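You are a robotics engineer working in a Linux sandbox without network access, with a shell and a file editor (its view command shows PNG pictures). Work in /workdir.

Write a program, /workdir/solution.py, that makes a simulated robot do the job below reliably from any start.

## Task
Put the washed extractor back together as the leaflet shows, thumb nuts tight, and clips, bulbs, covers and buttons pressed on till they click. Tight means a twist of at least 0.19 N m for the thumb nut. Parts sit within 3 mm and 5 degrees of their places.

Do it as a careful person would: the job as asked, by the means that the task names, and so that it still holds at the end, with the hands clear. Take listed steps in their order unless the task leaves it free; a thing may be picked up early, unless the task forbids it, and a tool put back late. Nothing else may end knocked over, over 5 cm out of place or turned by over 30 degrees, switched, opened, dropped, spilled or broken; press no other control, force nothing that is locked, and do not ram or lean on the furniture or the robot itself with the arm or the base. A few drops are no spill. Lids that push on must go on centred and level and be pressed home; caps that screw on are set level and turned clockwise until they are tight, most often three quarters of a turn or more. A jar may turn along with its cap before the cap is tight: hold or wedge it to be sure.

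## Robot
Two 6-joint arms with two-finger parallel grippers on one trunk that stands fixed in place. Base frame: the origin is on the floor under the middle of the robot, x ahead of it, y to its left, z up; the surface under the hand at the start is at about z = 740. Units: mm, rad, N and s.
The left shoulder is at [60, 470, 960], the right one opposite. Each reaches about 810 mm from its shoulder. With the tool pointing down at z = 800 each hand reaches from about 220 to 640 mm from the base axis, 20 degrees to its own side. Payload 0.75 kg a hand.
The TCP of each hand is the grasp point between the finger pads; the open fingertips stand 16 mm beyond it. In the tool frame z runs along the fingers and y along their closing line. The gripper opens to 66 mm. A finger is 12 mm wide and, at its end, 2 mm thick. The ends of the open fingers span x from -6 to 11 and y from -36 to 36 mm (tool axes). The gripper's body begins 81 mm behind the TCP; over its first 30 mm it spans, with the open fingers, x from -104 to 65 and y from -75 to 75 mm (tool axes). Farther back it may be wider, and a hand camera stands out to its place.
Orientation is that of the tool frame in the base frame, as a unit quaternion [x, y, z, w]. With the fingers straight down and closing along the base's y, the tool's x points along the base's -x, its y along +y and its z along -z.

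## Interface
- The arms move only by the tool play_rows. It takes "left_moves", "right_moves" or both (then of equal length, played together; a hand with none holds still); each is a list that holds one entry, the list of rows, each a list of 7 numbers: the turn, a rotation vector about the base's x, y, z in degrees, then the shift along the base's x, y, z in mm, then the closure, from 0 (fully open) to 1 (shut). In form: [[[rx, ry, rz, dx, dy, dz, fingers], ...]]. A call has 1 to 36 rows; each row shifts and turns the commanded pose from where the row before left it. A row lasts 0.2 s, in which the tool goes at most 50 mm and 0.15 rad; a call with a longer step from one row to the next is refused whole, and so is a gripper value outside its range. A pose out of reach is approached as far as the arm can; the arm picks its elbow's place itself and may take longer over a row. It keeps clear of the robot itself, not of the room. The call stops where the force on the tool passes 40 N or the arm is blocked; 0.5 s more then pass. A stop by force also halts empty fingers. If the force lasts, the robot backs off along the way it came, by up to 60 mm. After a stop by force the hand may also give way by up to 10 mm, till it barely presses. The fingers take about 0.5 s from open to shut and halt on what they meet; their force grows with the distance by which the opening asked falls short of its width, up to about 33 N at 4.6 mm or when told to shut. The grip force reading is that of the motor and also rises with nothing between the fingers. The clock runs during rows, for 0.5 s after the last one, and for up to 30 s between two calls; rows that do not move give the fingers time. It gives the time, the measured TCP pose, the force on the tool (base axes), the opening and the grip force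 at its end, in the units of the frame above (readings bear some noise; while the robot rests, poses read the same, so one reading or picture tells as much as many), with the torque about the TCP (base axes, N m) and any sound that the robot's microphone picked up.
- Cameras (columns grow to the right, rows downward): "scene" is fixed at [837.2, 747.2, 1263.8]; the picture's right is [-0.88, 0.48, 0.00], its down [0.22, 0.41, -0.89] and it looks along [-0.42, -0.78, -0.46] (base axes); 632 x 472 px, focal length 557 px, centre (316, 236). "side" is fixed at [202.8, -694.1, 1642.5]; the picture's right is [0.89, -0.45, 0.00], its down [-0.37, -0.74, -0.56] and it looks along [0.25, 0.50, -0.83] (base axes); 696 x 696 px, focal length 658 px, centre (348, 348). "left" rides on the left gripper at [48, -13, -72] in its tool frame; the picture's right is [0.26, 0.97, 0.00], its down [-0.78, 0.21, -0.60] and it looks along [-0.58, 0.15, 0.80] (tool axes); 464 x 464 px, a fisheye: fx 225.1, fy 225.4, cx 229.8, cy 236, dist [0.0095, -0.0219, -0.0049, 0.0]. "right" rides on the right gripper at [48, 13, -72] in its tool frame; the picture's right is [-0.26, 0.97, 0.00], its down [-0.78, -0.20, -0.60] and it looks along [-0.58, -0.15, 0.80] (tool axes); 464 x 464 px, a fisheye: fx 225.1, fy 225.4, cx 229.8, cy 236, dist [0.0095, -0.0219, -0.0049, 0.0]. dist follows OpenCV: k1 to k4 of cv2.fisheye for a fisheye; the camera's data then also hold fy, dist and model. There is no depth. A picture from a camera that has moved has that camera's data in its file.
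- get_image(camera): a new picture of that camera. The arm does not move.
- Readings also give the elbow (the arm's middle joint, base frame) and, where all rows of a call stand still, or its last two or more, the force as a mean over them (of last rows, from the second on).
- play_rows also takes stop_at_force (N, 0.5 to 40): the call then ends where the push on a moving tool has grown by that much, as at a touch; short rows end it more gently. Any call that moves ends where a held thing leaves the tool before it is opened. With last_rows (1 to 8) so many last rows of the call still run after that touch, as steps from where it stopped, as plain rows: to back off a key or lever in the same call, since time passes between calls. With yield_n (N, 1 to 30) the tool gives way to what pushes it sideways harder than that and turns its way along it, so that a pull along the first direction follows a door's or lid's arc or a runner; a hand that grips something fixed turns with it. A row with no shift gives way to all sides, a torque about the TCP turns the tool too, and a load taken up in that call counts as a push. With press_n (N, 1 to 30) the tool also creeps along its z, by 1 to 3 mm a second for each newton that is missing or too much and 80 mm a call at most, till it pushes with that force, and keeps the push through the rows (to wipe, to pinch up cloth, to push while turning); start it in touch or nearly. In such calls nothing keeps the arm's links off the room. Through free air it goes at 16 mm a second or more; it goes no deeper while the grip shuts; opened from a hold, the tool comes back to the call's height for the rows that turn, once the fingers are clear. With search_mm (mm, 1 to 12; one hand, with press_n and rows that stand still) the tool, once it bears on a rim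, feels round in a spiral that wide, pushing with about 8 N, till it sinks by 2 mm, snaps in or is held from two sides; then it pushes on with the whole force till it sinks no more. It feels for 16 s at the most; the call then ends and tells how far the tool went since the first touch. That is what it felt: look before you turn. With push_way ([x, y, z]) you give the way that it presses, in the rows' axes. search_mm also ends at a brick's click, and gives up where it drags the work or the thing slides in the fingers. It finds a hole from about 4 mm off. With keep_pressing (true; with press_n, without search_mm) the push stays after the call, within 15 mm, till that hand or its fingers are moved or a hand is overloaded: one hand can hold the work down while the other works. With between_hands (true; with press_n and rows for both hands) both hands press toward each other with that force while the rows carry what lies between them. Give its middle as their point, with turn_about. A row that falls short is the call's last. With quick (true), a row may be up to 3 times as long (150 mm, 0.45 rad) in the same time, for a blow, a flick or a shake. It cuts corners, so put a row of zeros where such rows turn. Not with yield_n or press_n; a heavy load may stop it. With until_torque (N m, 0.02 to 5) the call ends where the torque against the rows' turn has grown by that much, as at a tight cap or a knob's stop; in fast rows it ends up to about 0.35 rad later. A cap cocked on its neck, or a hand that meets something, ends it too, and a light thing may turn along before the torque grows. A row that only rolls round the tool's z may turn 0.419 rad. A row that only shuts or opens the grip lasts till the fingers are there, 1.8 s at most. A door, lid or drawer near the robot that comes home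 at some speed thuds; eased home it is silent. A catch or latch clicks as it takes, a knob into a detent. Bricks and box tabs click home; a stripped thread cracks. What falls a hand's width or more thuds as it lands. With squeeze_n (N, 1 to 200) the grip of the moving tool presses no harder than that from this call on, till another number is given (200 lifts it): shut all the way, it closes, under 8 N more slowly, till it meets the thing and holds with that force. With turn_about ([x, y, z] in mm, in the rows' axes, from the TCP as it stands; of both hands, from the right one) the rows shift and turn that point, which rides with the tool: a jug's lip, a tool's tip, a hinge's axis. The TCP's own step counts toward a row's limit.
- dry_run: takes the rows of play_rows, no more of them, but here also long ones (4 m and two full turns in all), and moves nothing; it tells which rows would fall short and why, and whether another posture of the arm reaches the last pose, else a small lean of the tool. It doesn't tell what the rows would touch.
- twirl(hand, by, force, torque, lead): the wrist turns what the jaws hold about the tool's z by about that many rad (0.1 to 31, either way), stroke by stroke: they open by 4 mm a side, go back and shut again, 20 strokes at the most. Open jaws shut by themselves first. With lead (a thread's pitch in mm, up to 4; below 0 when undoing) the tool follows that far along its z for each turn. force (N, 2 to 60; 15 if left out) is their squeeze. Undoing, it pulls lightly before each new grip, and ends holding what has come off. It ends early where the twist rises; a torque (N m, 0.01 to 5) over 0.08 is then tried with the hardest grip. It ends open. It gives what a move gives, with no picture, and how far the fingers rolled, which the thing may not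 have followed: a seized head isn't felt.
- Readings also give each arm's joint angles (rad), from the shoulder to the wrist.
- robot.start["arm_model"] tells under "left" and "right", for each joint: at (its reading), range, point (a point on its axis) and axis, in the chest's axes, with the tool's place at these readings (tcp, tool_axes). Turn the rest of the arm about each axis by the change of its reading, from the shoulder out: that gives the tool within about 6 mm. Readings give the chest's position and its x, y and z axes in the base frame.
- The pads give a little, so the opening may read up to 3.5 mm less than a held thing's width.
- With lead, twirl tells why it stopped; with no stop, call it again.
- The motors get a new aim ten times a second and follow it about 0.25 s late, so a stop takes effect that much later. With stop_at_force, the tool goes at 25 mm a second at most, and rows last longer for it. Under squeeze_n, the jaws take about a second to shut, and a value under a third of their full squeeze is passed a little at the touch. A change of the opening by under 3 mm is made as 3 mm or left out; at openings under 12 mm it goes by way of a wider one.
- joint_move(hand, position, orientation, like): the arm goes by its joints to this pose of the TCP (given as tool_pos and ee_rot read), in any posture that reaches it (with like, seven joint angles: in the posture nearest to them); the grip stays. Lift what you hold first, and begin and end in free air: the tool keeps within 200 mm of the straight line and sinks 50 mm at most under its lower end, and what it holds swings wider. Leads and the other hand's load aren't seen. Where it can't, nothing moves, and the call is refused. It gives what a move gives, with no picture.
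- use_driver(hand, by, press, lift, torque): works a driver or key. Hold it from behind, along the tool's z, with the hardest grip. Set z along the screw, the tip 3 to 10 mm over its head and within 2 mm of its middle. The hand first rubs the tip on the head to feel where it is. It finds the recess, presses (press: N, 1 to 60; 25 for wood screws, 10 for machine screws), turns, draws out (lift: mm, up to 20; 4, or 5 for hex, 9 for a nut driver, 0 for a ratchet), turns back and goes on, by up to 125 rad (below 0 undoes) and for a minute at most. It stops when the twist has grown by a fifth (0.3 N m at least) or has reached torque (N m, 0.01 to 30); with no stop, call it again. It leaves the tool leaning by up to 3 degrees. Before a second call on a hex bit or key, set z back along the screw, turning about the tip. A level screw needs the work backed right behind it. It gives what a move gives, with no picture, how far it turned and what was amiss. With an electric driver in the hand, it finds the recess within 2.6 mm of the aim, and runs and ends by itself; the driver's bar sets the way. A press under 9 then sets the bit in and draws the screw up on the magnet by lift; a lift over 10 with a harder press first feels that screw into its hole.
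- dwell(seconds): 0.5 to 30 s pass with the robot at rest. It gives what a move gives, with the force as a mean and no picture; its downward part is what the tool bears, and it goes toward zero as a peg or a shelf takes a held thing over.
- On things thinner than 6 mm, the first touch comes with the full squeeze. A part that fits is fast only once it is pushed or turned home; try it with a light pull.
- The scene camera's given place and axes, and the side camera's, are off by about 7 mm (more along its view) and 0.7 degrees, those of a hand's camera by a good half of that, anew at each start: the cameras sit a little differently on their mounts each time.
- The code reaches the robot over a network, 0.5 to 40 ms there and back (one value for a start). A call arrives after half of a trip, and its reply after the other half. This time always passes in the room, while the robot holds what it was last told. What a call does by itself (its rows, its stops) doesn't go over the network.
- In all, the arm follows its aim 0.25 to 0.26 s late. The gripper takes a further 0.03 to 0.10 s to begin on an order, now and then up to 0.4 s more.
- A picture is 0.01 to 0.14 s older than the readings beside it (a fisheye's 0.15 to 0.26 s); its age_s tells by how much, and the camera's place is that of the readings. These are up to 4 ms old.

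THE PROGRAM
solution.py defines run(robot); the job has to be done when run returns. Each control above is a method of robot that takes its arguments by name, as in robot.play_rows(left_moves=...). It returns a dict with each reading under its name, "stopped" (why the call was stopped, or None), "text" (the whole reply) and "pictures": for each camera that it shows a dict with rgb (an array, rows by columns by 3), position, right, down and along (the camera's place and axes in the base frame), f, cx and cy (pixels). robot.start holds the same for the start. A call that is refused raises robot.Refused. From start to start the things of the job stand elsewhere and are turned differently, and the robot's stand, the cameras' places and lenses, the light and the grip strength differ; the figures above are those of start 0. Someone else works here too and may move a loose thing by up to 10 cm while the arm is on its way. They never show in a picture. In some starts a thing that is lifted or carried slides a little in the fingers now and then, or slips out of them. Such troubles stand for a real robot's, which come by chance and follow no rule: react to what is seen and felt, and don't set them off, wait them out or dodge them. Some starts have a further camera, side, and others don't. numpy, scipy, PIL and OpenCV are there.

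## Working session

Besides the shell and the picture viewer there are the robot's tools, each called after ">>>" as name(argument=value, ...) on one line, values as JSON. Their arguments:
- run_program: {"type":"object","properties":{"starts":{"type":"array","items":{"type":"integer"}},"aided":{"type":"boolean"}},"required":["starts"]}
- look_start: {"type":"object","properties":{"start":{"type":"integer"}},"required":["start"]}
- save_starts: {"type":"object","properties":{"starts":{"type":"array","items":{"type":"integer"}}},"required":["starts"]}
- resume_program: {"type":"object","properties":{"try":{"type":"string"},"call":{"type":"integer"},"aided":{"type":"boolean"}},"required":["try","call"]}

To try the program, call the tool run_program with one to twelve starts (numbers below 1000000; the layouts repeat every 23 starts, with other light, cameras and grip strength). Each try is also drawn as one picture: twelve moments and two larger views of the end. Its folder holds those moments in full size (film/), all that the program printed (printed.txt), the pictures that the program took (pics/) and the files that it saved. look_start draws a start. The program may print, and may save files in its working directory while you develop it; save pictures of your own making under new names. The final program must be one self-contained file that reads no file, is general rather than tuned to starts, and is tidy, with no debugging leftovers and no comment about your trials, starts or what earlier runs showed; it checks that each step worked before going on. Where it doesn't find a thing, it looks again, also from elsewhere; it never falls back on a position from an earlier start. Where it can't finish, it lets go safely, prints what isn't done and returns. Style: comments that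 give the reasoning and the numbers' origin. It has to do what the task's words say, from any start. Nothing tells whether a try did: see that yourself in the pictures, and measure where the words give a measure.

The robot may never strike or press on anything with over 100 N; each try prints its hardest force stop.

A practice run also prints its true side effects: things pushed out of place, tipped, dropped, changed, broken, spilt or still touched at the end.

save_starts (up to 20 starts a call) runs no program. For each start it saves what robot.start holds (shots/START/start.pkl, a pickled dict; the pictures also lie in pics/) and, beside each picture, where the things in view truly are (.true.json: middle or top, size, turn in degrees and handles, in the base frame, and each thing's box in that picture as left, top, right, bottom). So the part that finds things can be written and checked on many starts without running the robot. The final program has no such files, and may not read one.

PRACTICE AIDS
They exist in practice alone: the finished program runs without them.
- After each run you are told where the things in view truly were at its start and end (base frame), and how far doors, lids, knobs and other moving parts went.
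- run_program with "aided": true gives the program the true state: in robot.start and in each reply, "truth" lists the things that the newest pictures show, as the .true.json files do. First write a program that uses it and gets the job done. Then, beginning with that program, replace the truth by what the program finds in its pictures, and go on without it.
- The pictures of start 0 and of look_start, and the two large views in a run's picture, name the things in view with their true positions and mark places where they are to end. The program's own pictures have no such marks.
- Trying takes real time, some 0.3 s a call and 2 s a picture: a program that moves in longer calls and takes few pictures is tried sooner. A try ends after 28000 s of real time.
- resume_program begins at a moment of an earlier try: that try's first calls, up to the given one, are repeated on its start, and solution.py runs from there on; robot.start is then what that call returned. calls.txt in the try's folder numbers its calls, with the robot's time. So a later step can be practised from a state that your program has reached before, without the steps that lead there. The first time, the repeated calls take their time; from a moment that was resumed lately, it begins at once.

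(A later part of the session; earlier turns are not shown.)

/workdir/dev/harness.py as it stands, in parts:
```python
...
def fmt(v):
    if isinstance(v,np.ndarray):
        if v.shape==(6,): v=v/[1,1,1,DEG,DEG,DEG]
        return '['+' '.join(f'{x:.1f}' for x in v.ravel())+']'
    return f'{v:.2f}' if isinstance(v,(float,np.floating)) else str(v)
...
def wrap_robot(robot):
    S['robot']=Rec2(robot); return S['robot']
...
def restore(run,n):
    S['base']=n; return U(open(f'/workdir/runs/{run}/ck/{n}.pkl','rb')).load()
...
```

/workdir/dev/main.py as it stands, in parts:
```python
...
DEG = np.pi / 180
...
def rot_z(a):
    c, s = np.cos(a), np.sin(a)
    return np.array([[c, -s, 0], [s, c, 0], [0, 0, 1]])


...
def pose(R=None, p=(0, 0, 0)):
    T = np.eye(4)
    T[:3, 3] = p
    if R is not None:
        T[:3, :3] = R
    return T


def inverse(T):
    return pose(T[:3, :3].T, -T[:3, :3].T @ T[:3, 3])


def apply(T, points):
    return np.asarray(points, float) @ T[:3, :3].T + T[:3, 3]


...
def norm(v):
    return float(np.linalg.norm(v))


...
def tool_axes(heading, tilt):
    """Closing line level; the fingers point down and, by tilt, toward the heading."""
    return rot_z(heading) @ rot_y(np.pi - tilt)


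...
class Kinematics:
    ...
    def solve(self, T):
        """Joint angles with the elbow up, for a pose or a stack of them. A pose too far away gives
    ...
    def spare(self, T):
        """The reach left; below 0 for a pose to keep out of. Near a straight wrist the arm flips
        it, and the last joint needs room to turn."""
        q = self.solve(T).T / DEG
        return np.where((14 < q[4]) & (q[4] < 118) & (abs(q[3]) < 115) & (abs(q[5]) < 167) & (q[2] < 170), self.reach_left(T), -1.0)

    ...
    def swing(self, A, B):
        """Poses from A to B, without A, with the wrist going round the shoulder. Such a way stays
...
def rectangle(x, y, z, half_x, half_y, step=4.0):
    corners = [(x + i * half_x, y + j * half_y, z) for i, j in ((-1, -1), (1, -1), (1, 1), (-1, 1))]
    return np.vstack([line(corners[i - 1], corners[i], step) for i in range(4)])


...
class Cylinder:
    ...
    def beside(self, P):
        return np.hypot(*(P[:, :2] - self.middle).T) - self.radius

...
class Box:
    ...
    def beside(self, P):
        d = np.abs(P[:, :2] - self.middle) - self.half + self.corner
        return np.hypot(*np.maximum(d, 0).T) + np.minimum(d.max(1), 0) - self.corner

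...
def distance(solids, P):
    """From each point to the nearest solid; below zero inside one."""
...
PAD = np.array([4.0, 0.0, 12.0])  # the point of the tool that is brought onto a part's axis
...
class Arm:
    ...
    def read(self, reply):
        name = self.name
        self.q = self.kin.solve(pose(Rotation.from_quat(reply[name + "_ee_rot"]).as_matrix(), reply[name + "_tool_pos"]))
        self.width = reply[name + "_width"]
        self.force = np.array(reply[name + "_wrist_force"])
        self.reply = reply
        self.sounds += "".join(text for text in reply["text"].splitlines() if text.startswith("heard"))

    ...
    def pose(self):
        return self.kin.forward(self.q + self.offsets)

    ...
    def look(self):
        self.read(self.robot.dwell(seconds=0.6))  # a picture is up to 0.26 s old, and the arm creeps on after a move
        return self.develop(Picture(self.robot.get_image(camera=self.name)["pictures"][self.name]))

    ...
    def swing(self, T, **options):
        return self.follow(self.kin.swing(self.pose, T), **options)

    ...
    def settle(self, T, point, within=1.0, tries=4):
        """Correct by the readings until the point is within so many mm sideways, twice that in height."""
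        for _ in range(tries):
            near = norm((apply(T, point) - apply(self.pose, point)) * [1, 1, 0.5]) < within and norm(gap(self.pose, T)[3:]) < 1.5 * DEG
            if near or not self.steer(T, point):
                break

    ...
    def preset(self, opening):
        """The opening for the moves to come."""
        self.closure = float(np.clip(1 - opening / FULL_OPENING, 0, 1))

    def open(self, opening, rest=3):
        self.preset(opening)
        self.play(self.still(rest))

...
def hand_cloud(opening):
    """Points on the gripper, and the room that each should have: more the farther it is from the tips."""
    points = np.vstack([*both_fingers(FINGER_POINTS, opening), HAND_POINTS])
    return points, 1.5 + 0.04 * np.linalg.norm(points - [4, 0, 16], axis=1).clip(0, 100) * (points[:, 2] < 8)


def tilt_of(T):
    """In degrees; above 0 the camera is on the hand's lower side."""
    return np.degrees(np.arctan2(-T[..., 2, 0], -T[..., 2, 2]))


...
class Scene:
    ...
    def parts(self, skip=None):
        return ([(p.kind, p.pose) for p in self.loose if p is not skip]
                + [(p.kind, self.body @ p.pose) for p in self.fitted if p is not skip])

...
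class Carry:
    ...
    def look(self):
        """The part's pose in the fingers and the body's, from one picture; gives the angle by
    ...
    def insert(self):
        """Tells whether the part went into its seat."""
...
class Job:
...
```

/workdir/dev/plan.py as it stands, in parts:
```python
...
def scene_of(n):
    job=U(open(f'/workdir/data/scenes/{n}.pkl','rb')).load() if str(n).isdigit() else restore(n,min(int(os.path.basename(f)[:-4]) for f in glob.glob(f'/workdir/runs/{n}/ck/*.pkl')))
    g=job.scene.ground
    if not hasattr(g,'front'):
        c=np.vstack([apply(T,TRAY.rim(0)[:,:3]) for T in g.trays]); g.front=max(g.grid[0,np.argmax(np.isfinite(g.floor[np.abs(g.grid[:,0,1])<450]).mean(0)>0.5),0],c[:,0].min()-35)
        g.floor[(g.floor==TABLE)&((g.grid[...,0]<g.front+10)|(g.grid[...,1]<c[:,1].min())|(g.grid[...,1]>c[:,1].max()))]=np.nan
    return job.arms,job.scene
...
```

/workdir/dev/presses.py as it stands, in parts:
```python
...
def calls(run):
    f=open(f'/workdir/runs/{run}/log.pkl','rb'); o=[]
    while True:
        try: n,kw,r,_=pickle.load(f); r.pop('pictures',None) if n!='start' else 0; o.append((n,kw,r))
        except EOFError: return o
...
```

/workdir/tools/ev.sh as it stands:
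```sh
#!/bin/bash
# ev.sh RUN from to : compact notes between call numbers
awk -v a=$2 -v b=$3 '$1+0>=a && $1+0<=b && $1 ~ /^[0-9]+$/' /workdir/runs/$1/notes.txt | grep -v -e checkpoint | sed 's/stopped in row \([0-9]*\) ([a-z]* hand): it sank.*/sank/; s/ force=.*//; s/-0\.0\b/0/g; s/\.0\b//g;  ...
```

View /workdir/v/m1.png

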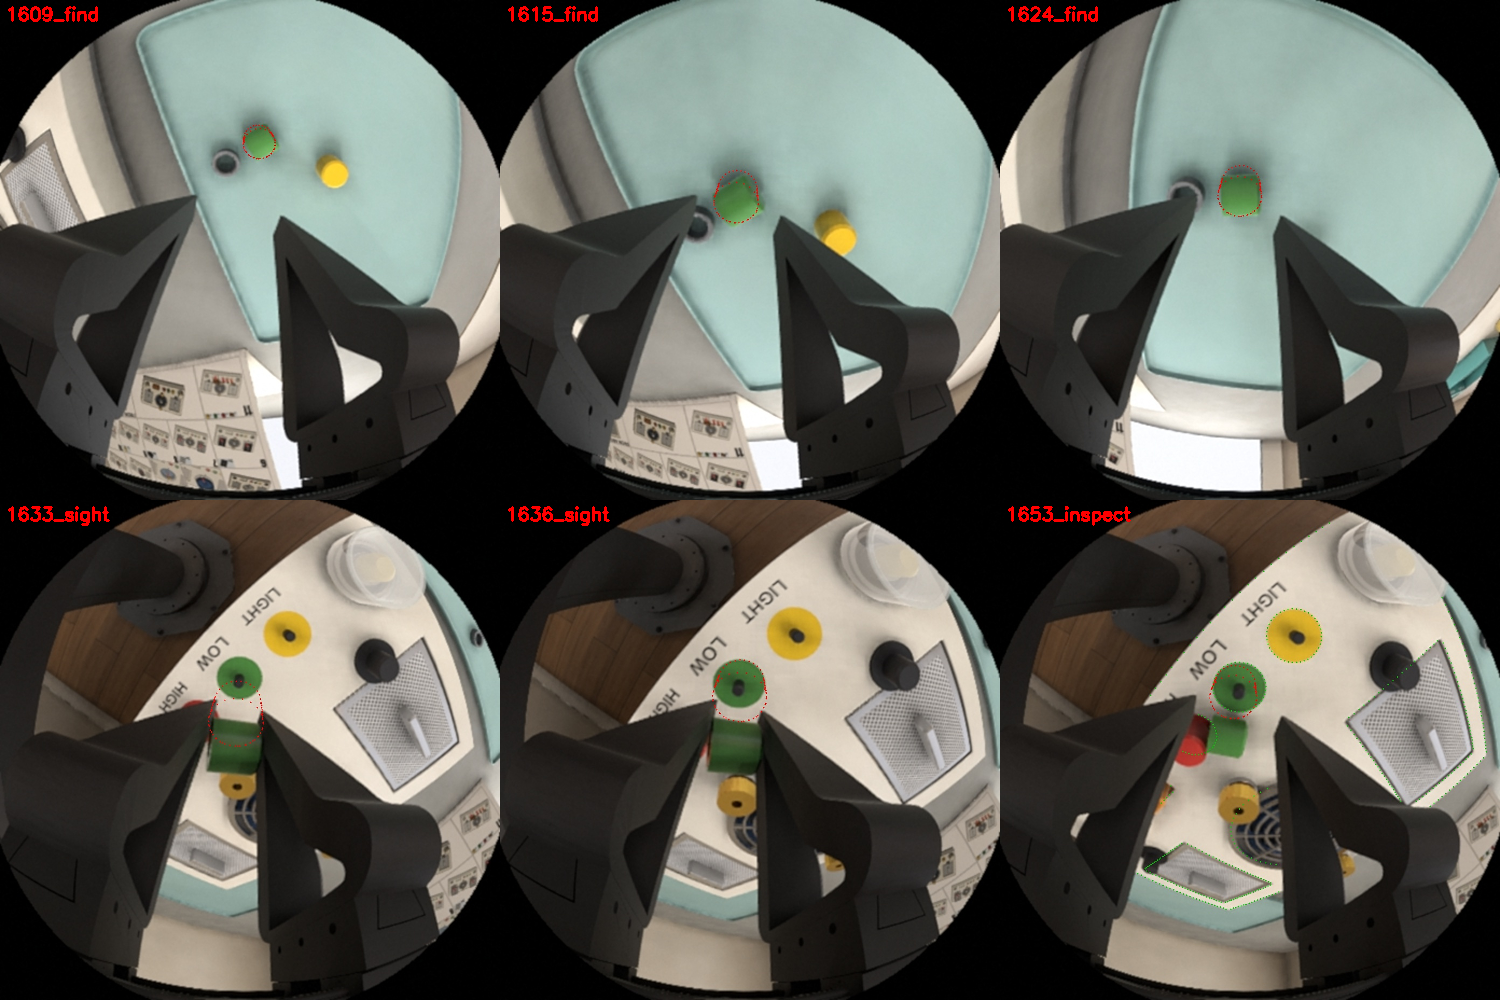

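```bash
cd /workdir && bash tools/ev.sh 017_start85 866 884 | cut -c1-175; python3 dev/jt.py 017_start85 l 878 884 | cut -c1-200; echo; bash tools/ev.sh 017_start84 1383 1412 | cut -c1-175
```

```text
866 l MOVE green button at=[347.5 157.5 739.7] tilts=[0 0] cost=90.55 to=[450 270 744]
870 l find green button merit=0.90 moved=[0.1 0.7 -0.4 0 0 0]
873 l find green button merit=0.92 moved=[-0.1 0.1 -0.3 0 0 0]
875 l grip off=[-0.7 0.2 0.7 0.1 0 0.2] missed=0.73 width=18.70 want=20
879 l sight green button held=0.93 slid=[-0.9 0.1 0.6 0 -0.5 0] w=18.70
882 l rest off=[-3.6 0.6 -5.7 -0.1 -1.6 0.4] lean=[0 0.5 0]
883 > stopped in row 1 (left hand): the force on the tool passed its limit at 40 N (the readings are from after the stop)
884 - SLIDE shift=[-114 -15 0]
880 n 4 w19 dc -0.02  2.90  0.10 | dq  0.04  2.97  0.05 | c-q  2.20  1.16 -2.06 -2.38 -0.24 | [448.2 271.3 763.0]
881 n 2 w19 dc  0.04  1.31 -0.24 | dq  0.00  0.27 -0.04 | c-q  2.24  2.20 -2.26 -2.42 -0.23 | [452.8 268.5 761.1]
882 n 2 w19 dc  0.01  1.06 -0.15 | dq -0.07  0.23 -0.34 | c-q  2.32  3.03 -2.08 -2.45 -0.53 | [453.3 268.7 760.6]
883 n 3 w33 dc -2.45 -2.56  2.02 | dq -0.13  0.48 -0.06 | c-q -0.00  0.00 -0.00 -0.00 -0.00 | [453.4 270.4 757.2]
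884 n 3 w33 dc -0.03 -5.43 -0.82 | dq  0.10 -4.45 -0.60 | c-q -0.13 -0.98 -0.22  0.12 -0.04 | [453.7 269.7 794.0]

1384 l MOVE bulb at=[289 108.5 748.1] tilts=[-30 60] cost=341.51 to=[360 340 744]
1387 l find bulb merit=0.82 moved=[0 -0.6 0.8 -0.8 0 0]
1390 l find bulb merit=0.79 moved=[0 0.1 0.4 0.5 0 0]
1391 > stopped in row 4 (left hand): the force on the tool passed its limit at 48 N (the readings are from after the stop)
1392 > stopped in row 4 (left hand): the force on the tool passed its limit at 46 N (the readings are from after the stop)
1392 l grip off=[15 1.8 -19.2 0.4 1.1 2.1] missed=24.65 width=22.70 want=16.20
1394 - SETBACK why=no good grip on the bulb
1394 l MOVE bulb at=[290.3 109 748.1] tilts=[0 0] cost=348.49 to=[360.3 270 752.1]
1397 l find bulb merit=0.79 moved=[0.3 0.8 0.2 0.5 0 0]
1400 l find bulb merit=0.81 moved=[0.7 0 1.3 0 0 0]
1402 l grip off=[0.1 0.7 1.1 0.1 -0.1 0.3] missed=1.36 width=14.40 want=16.20
1406 l sight bulb held=0.76 slid=[-0.4 0.5 -0.2 0 0.3 0] w=14.40
1410 l rest off=[0.4 -0.8 0.2 0.3 0.7 -0.3] lean=[0 -0.3 0]
1412 - SLIDE shift=[-38.6 10.4 0]
```

```bash
cd /workdir && for e in "70 1346 1359" "74 1280 1312" "84 1486 1499" "90 1024 1036" "90 1283 1293" "91 672 683" "71 1396 1409"; do set -- $e; echo "== $1"; bash tools/ev.sh 017_start$1 $2 $3 | grep -v " body " | cut -c1-150; done
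```

```text
== 70
1346 r inspect bulb at=[-0.2 0.5 -2] want=1.00 sup=0.90 n=80 true=[372,-130,807] y12 t0
1346 l MOVE bulb at=[616.2 166.5 748] tilts=[-20 -20] cost=448.62 to=[315.6 270.4 752.1]
1350 l find bulb merit=0.82 moved=[0.5 -1.4 1 -0.7 0 0]
1353 l find bulb merit=0.77 moved=[1.4 0 -0.8 0.2 0 0]
1357 l grip off=[5.8 -3.3 -6.2 0.5 1 -0.4] missed=9.31 width=43.00 want=28.80
1359 - SETBACK why=no good grip on the bulb
1359 l MOVE bulb at=[617.2 165.4 746.2] tilts=[21 21] cost=531.93 to=[319.5 260.1 752.1]
== 74
1283 r inspect clip at=[0.2 -0.2 -2.3] want=1.00 sup=0.85 n=47 true=[422,24,802] y-60 t0
1283 r MOVE bulb at=[310.7 -73.4 748.1] tilts=[0 0] cost=346.11 to=[390.3 -405.6 752.1]
1286 r find bulb merit=0.82 moved=[0.6 0.4 -0.4 -0.5 0 0]
1289 r find bulb merit=0.89 moved=[0.8 0.6 -1.1 0.4 0 0]
1293 r grip off=[0.1 5.1 -1.4 0 0.1 -0.5] missed=5.27 width=28.10 want=16.20
1295 - SETBACK why=no good grip on the bulb
1295 r MOVE bulb at=[323.9 -186.6 748] tilts=[45 -45] cost=252.51 to=[380 -470 744]
1298 r find bulb merit=0.92 moved=[0.8 2.4 -2.3 0.2 0 0]
1301 r find bulb merit=0.87 moved=[-1 0.2 -1 0.1 0 0]
1302 > right hand out of reach, approached as far as the arm can: row 3 (row 3: the arm would meet the robot's body; short by 7 mm and 0 rad)
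1303 > right hand out of reach, approached as far as the arm can: row 1 (row 1: the arm would meet the robot's body; short by 7 mm and 0.017 rad)
1304 > right hand out of reach, approached as far as the arm can: row 1 (row 1: the arm would meet the robot's body; short by 8 mm and 0.017 rad)
1305 > right hand out of reach, approached as far as the arm can: row 1 (row 1: the arm would meet the robot's body; short by 8 mm and 0.017 rad)
1305 r grip off=[-3.9 2.9 -5.7 -0.3 -0.5 -0.4] missed=7.56 width=34.60 want=16.20
1307 - SETBACK why=no good grip on the bulb
1307 r MOVE bulb at=[327.8 -188.2 748.2] tilts=[45 -45] cost=310.75 to=[380 -470 744]
1310 r find bulb merit=0.91 moved=[0.8 0 1.1 0 0 0]
== 84
1486 l inspect bulb at=[0.3 -0.2 -2.9] want=1.00 sup=0.89 n=73 true=[332,114,807] y-54 t0
1486 r MOVE bulb at=[609 -119.1 748.1] tilts=[-35 -35] cost=444.79 to=[379.5 -330.1 752.1]
1490 r find bulb merit=0.83 moved=[0 0.2 -0.1 -1.1 0 0]
1493 r find bulb merit=0.84 moved=[0.1 -0.1 0 -0.4 -0.1 0]
1497 r grip off=[3.1 3.5 -2.6 0.5 0.7 0.5] missed=5.46 width=30.10 want=16.20
1499 - SETBACK why=no good grip on the bulb
1499 r MOVE bulb at=[608.8 -119.1 747.9] tilts=[27 27] cost=462.15 to=[379.5 -330.1 752.1]
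== 90
1027 r find clip merit=1.00 moved=[-0.5 2.6 0 0 0 0]
1030 r find clip merit=0.83 moved=[0.5 0.2 0.1 0 0 0]
1034 r grip off=[2.9 2 -4.2 0.9 0.8 0.2] missed=5.53 width=29.40 want=15.60
1036 - SETBACK why=no good grip on the clip
1036 r MOVE clip at=[627 -206.6 739.9] tilts=[-10 -10] cost=78.13 to=seat
== 90
1284 r find red button merit=0.92 moved=[0.5 0 -0.4 0 -0.1 0]
1287 r find red button merit=0.91 moved=[-0.1 0.8 -0.4 0 -0.1 0]
1291 r grip off=[-1 6.3 -1.1 -0.1 -0.3 -0.5] missed=6.50 width=32.10 want=20
1293 - SETBACK why=no good grip on the red button
1293 r MOVE red button at=[321.8 -49.2 739] tilts=[0.1 0] cost=16.72 to=seat
== 91
674 r find green button merit=0.83 moved=[2.1 -0.3 -0.3 0 0 0]
677 r find green button merit=0.77 moved=[0.2 -0.2 -0.5 0 0 0]
681 r grip off=[-2.1 6.1 -4.9 -0.1 -0.1 -0.2] missed=8.16 width=34.10 want=20
683 - SETBACK why=no good grip on the green button
683 r MOVE green button at=[391.7 -30.1 738.9] tilts=[0 0] cost=91.91 to=[450 -460 744]
== 71
1398 r inspect bulb at=[-0.5 0.9 -2.1] want=1.00 sup=0.88 n=74 true=[422,-201,807] y43 t0
1398 l MOVE bulb at=[480.6 186.5 752.1] tilts=[-40 50] cost=344.78 to=[390 360 744]
1402 l find bulb merit=0.81 moved=[0.3 -4.4 -0.7 -1.1 0 0]
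1405 l find bulb merit=0.00 moved=[0 -6.4 0.8 -4 0 0]
1405 - SETBACK why=the bulb isn't where it was
1408 - search bulb found=[('bulb', [554, 216, 752], 0.68)]
1408 l MOVE bulb at=[554 215.8 752.2] tilts=[0 0] cost=352.76 to=[449.5 240.1 752.1]
```

```bash
cd /workdir && cat > /tmp/st.py <<'E'
import sys; sys.path.insert(0,'/workdir/dev')
from plan import *
for n in [str(i) for i in range(0,23,2)]+['017_start85','017_start71']:
    arms,sc=scene_of(n); o=[]
    for T in sorted(sc.ground.trays,key=lambda T:-T[1,3]):
        T=T@pose(rot_z(np.pi*(T[0,0]<0)))
        o.append([apply(inverse(T),s)[:2].round().astype(int).tolist() for s in sc.ground.stands if TRAY.beside(apply(inverse(T),[s]))[0]<0])
    print(n,o)
E
python3 /tmp/st.py; for e in "90 r 1287 1291" "91 r 677 681" "74 r 1289 1293" "90 r 1030 1034"; do set -- $e; echo "== $1"; python3 dev/jt.py 017_start$1 $2 $(($3-3)) $4 | cut -c1-200; done; cat dev/jt.py
```

```text
0 [[], [[-48, 90]]]
2 [[[-46, -85]], [[-50, 88]]]
4 [[[-48, -85]], [[-47, 92]]]
6 [[[-49, -85]], []]
8 [[[-49, -86]], [[-49, 92]]]
10 [[[-47, -84]], [[-49, 90]]]
12 [[[-49, -86]], [[-50, 90]]]
14 [[[-47, -89]], [[-52, 90]]]
16 [[[-51, -86]], [[-53, 90]]]
18 [[[-50, -87]], [[-51, 92]]]
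20 [[[-50, -88]], [[-52, 89]]]
22 [[[-47, -85]], [[-50, 89]]]
017_start85 [[], [[126, 37], [-50, 91]]]
017_start71 [[[-52, -84]], [[-51, 90]]]
== 90
1285 n 4 w34 dc -0.34  5.45  1.11 | dq -0.11  4.99  1.70 | c-q -5.60  1.00  0.40  0.24 -1.43 | [322.2 -49.0 778.8]
1288 n 4 w33 dc  0.15  3.29  0.02 | dq  0.64  2.91  0.09 | c-q -6.08  1.39  0.26  0.16 -1.80 | [317.0 -46.2 752.8]
1289 n 2 w33 dc -0.66  0.37 -0.10 | dq  0.02  0.10  0.10 | c-q -6.77  1.66  0.06 -0.49 -1.68 | [316.2 -44.8 751.5]
1290 n 2 w32 dc -0.58  0.25 -0.35 | dq  0.06  0.02  0.04 | c-q -7.40  1.90 -0.33 -0.81 -1.54 | [316.6 -45.1 751.2]
1291 n 2 w32 dc -0.64  0.26 -0.36 | dq  0.04  0.00  0.02 | c-q -8.08  2.15 -0.71 -0.96 -1.28 | [316.8 -45.1 751.1]
== 91
675 n 4 w36 dc -0.83  4.83  1.50 | dq -0.74  4.19  3.06 | c-q -5.87  1.33 -2.84 -1.14  0.80 | [390.9 -31.6 774.3]
678 n 4 w35 dc  0.12  2.39  0.15 | dq  0.57  1.70  0.12 | c-q -6.31  2.03 -2.92 -1.06  0.40 | [387.8 -26.1 756.9]
679 n 2 w34 dc -0.58  1.16 -1.20 | dq  0.03  0.39 -0.58 | c-q -6.92  2.80 -3.54 -1.32  0.11 | [387.4 -26.0 755.9]
680 n 2 w34 dc -0.53  0.76 -0.10 | dq  0.08  0.27 -0.34 | c-q -7.52  3.29 -3.30 -1.49 -0.37 | [387.5 -25.3 754.9]
681 n 2 w34 dc -0.61  0.51  0.02 | dq  0.01  0.03 -0.04 | c-q -8.14  3.77 -3.24 -1.65 -0.83 | [387.5 -25.2 754.8]
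== 74
1287 n 4 w30 dc -0.15  6.00  1.72 | dq -0.13  4.78  3.13 | c-q -6.63  2.79  1.07 -2.18 -3.77 | [300.4 -90.1 777.4]
1290 n 5 w29 dc -0.03  4.06 -0.67 | dq  0.45  3.37  0.02 | c-q -7.12  3.40  0.46 -2.32 -4.57 | [299.0 -87.3 750.3]
1291 n 2 w29 dc -0.54  0.78 -1.18 | dq  0.06  0.38 -0.44 | c-q -7.71  3.80 -0.29 -2.71 -4.64 | [298.3 -86.4 749.0]
1292 n 2 w28 dc -0.50  0.45 -0.34 | dq  0.05  0.03  0.08 | c-q -8.26  4.22 -0.71 -2.99 -4.64 | [298.6 -86.0 748.5]
1293 n 2 w28 dc -0.55  0.43 -0.44 | dq  0.06  0.16 -0.22 | c-q -8.87  4.49 -0.93 -3.09 -4.77 | [298.7 -86.0 748.1]
== 90
1028 n 4 w30 dc  0.22  5.13  0.00 | dq -0.03  4.41  1.60 | c-q -3.65 14.62 -27.55  0.96 11.51 | [627.4 -209.0 777.7]
1031 n 4 w30 dc -0.20  2.37  0.00 | dq -0.04  1.20  1.44 | c-q -3.82 15.69 -28.83  0.92 12.68 | [629.6 -206.6 758.7]
1032 n 2 w29 dc -0.02  0.54  0.00 | dq -0.17  0.00  0.26 | c-q -3.68 16.22 -29.09  0.51 13.41 | [630.2 -206.5 757.7]
1033 n 2 w29 dc  0.10  0.43  0.00 | dq -0.01  0.30 -0.57 | c-q -3.57 16.35 -28.52  0.43 13.30 | [629.9 -206.2 757.4]
1034 n 2 w29 dc  0.05  0.41  0.00 | dq -0.09  0.64 -1.33 | c-q -3.42 16.12 -27.19  0.15 12.51 | [629.9 -206.2 757.4]
"""jt.py RUN arm from to : command less reading per call"""
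import sys; sys.path.insert(0,'/workdir/dev')
from presses import *
def track(L,a):
    """per call: (n, q before, q after, command before, command after, kw)"""
    a.read(L[0][2]); C=a.kin.forward(a.q); C[:3,:3]=tool_axes(0,0); out=[]
    for i,(n,kw,r) in enumerate(L[1:],1):
        if n=='get_image': continue
        q0,c0=a.q,a.kin.solve(C); a.read(r); path=[]
        if n=='play_rows' and a.name+'_moves' in kw:
            for w in kw[a.name+'_moves'][0]: C=pose(from_rotvec(np.array(w[:3])*DEG)@C[:3,:3],C[:3,3]+w[3:6]); path.append(C)
            reb=r['stopped'] or 'now the measured' in r['text']
            if 'now the measured' in r['text']: C=a.kin.forward(a.q)
            elif 'press_n' in kw: C=shifted(C,(a.kin.forward(a.q)-a.kin.forward(q0))[:3,3]); reb='press'
            out.append((i,q0,a.q,c0,a.kin.solve(C),kw,reb,a.width,a.force,path))
    return out
if __name__=='__main__':
    run=sys.argv[1]; L=calls(run); a=arms_of(run)[sys.argv[2]]
    for i,q0,q1,c0,c1,kw,reb,w,F,path in track(L,a):
        if int(sys.argv[3])<=i<=int(sys.argv[4]):
            f=lambda v:' '.join(f'{x:5.2f}' for x in v/DEG)
            print(i,f"n{len(kw[a.name+'_moves'][0]):2d} w{w:.0f} dc",f((c1-c0)[:3]),'| dq',f((q1-q0)[:3]),'| c-q',f((c1-q1)[:5]),'|',fmt(apply(a.kin.forward(q1+a.offsets),PAD)))
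```

```bash
cd /workdir && cat > dev/touch.py <<'E'
"""touch.py RUN:call:arm ... nearest hand points to the (true) body and parts at that call"""
import sys; sys.path.insert(0,'/workdir/dev')
from presses import *
for spec in sys.argv[1:]:
    run,n,s=spec.split(':'); n=int(n); L=calls(run)
    cks=sorted(int(os.path.basename(f)[:-4]) for f in glob.glob(f'/workdir/runs/{run}/ck/*.pkl')); job=restore(run,max(c for c in cks if c<=n)); sc=job.scene
    a=[a for a in job.arms if a.name[0]==s][0]; a.read(L[n][2]); T=a.pose
    tb=[t for i in range(n-6,n+1) for t in L[i][2].get('truth') or [] if 'extractor' in t['name']][-1]
    body=pose(rot_z(tb['yaw']*DEG),[*tb['centre'][:2],792.3]); body=sc.body if norm(sc.body[:2,3]-body[:2,3])<6 else body
    P,w=hand_cloud(round(a.width)); W=apply(T,P); d=distance(BODY,apply(inverse(body),W)); i=d.argsort()[:3]
    # the body's edge against the tool frame
    E=apply(inverse(T),apply(body,rectangle(0,0,0,*BODY_HALF,2)[:,:3])); j=np.linalg.norm(E[:,None]-P[None],axis=2).min(1).argmin()
    print(spec,f'tilt {tilt_of(T):.0f} w {a.width:.0f} F',fmt(T[:3,:3].T@a.force),'body:',[(P[k].round().astype(int).tolist(),round(d[k],1)) for k in i[:2]],'edge at',fmt(E[j]),'outward',round(abs(E[j,1])-a.width/2,1))
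    o=[(distance(k.solids,apply(inverse(S),W)),k.name) for k,S in sc.parts()]; o=sorted((round(d.min(),1),k,P[d.argmin()].round().astype(int).tolist()) for d,k in o)[:2]; print('     ',o)
E
python3 dev/touch.py 017_start90:1291:r 017_start91:681:r 017_start74:1293:r 017_start90:1034:r 017_start70:1357:l 017_start84:1497:r 017_start84:1391:l 2>&1 | sed 's/np.float64//g'
```

```text
017_start90:1291:r tilt 0 w 32 F [8.7 8.5 -11.4] body: [([20, -44, -37], (19.5)), ([-18, -23, -32], (19.5))] edge at [12.3 -60.1 -29.2] outward 44.1
      [((-0.2), 'red button', [4, -16, 16]), ((27.5), 'lamp cover', [-104, -12, -91])]
017_start91:681:r tilt 0 w 34 F [18.8 10.2 -25.4] body: [([-16, -23, -27], (12.1)), ([-18, -24, -32], (12.4))] edge at [-21.6 -33.8 -25.5] outward 16.7
      [((3.2), 'green button', [9, -17, 16]), ((79.3), 'lamp cover', [-104, 24, -91])]
017_start74:1293:r tilt -0 w 28 F [22.2 9.8 -21.1] body: [([-20, -21, -37], (12.0)), ([20, -42, -37], (12.8))] edge at [-25.3 -31.6 -34.6] outward 17.6
      [((2.5), 'bulb', [-3, -15, 10]), ((38.8), 'thumb nut', [-24, -75, -77])]
017_start90:1034:r tilt -11 w 29 F [0.8 -0.2 -12.0] body: [([-18, -21, -32], (9.6)), ([-19, -20, -34], (10.7))] edge at [-23.8 -27.8 -28.4] outward 13.1
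      [((6.4), 'clip', [-1, 14, 16]), ((36.4), 'grease filter', [-21, -22, -43])]
017_start70:1357:l tilt -21 w 43 F [6.5 -1.2 -16.0] body: [([-21, 29, -43], (11.3)), ([-23, 30, -48], (11.7))] edge at [-28.7 37.8 -40.5] outward 16.3
      [((3.6), 'bulb', [-1, 22, 16]), ((37.6), 'grease filter', [-24, 75, -77])]
017_start84:1497:r tilt -36 w 30 F [5.5 2.4 -3.8] body: [([-24, -61, -77], (16.2)), ([-24, -75, -77], (16.4))] edge at [-33.8 -60.3 -64.1] outward 45.3
      [((4.2), 'bulb', [4, -15, 16]), ((14.8), 'grease filter', [-69, -24, -91])]
017_start84:1391:l tilt -31 w 23 F [2.5 3.4 -5.2] body: [([-18, -18, -32], (7.8)), ([-19, -17, -34], (8.7))] edge at [-23.1 -22.9 -28.6] outward 11.4
      [((13.1), 'bulb', [-1, -12, 16]), ((34.5), 'lamp cover', [9, -14, 16])]
```

```bash
cd /workdir && cp solution.py /tmp/solution_full.py && cat > solution.py <<'E'
from harness import *
def run(robot):
    robot=wrap_robot(robot); job=Job(robot); L,R=job.arms; out=[]
    # the right hand poses, the left camera looks at it from 150 mm
    for arm in job.arms: arm.preset(30)
    c=np.array([400.,-20,960])
    R.swing(pose(tool_axes(60*DEG,0),c))
    L.swing(pose(tool_axes(-70*DEG,62*DEG),(370,150,975)))
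    for h in (-30,15,60,105,150,195):
        T=pose(tool_axes(h*DEG,0),c); R.swing(T); R.settle(T,PAD); p=L.look(); out.append((p,R.pose,R.width))
    pickle.dump(out,open('views.pkl','wb'))
E
python3 - <<'E'
import sys; sys.path.insert(0,'/workdir/dev')
from plan import *
arms,sc=scene_of('0'); L,R=arms
T=pose(tool_axes(-70*DEG,62*DEG),(370,150,975)); print(L.kin.solve(T)/DEG,L.kin.spare(T),(T@L.mount)[:3,3],(T@L.mount)[:3,2])
for tilt in (62,75,90,105,120):
  for p in ((370,150,975),(380,130,1000),(400,130,1030)):
    T=pose(tool_axes(-85*DEG,tilt*DEG),p); C=T@L.mount; d=apply(inverse(C),[400,-20,985]); print(tilt,p,L.kin.solve(T)/DEG,d)
for h in (-30,15,60,105,150,195): print(R.kin.solve(pose(tool_axes(h*DEG,0),(400,-20,960)))/DEG)
E
```

```text
[  31.7    0.5  129.    98.2   33.6 -120.1] 204.13076849988056 [332.  231.6 967.1] [ 0.5 -0.9  0.1]
62 (370, 150, 975) [  26.1    6.   121.7   83.    49.6 -117.2] [-11.8 -19.8 262.2]
62 (380, 130, 1000) [  28.3    6.1  115.7   79.    48.7 -109.1] [-11.8 -42.3 237.3]
62 (400, 130, 1030) [  26.8    6.4  108.9   73.2   51.6 -101.2] [-24.1 -75.1 228.8]
75 (370, 150, 975) [  23.6   10.5  126.   100.4   59.6 -135.5] [ -2.8 -57.1 255. ]
75 (380, 130, 1000) [  26.     9.6  120.8   98.6   56.9 -128.7] [ -3.4 -73.6 225.8]
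75 (400, 130, 1030) [  24.6    8.9  114.6   93.2   57.3 -120.5] [ -15.2 -104.2  210.8]
90 (370, 150, 975) [  22.5   18.5  128.1  113.5   75.3 -149.7] [  8.4 -96.4 236.3]
90 (380, 130, 1000) [  25.    16.5  123.8  113.9   71.4 -144.3] [   6.6 -105.2  204. ]
90 (400, 130, 1030) [  23.6   14.6  118.6  110.5   69.6 -136.9] [  -5.1 -131.6  182.4]
105 (370, 150, 975) [  23.6   28.3  127.   121.9   92.4 -158.5] [  19.6 -129.3  207.9]
105 (380, 130, 1000) [  26.    25.4  123.5  124.    88.  -153.8] [  16.3 -129.8  174.5]
105 (400, 130, 1030) [  24.6   22.6  119.3  122.5   84.8 -147.4] [   4.2 -150.5  147.5]
120 (370, 150, 975) [  26.6   38.2  122.8  128.7  109.  -163. ] [  30.3 -153.6  171.5]
120 (380, 130, 1000) [  28.8   35.   119.9  132.   104.4 -158.7] [  25.  -145.9  139.3]
120 (400, 130, 1030) [  27.3   31.4  116.7  131.9  100.4 -153. ] [  12.  -159.7  108.6]
[ 52.9  50.3  29.3  -0.  100.4  82.9]
[ 52.9  50.3  29.3  -0.  100.4  37.9]
[ 52.9  50.3  29.3   0.  100.4  -7.1]
[ 52.9  50.3  29.3   0.  100.4 -52.1]
[ 52.9  50.3  29.3   0.  100.4 -97.1]
[  52.9   50.3   29.3    0.   100.4 -142.1]
```

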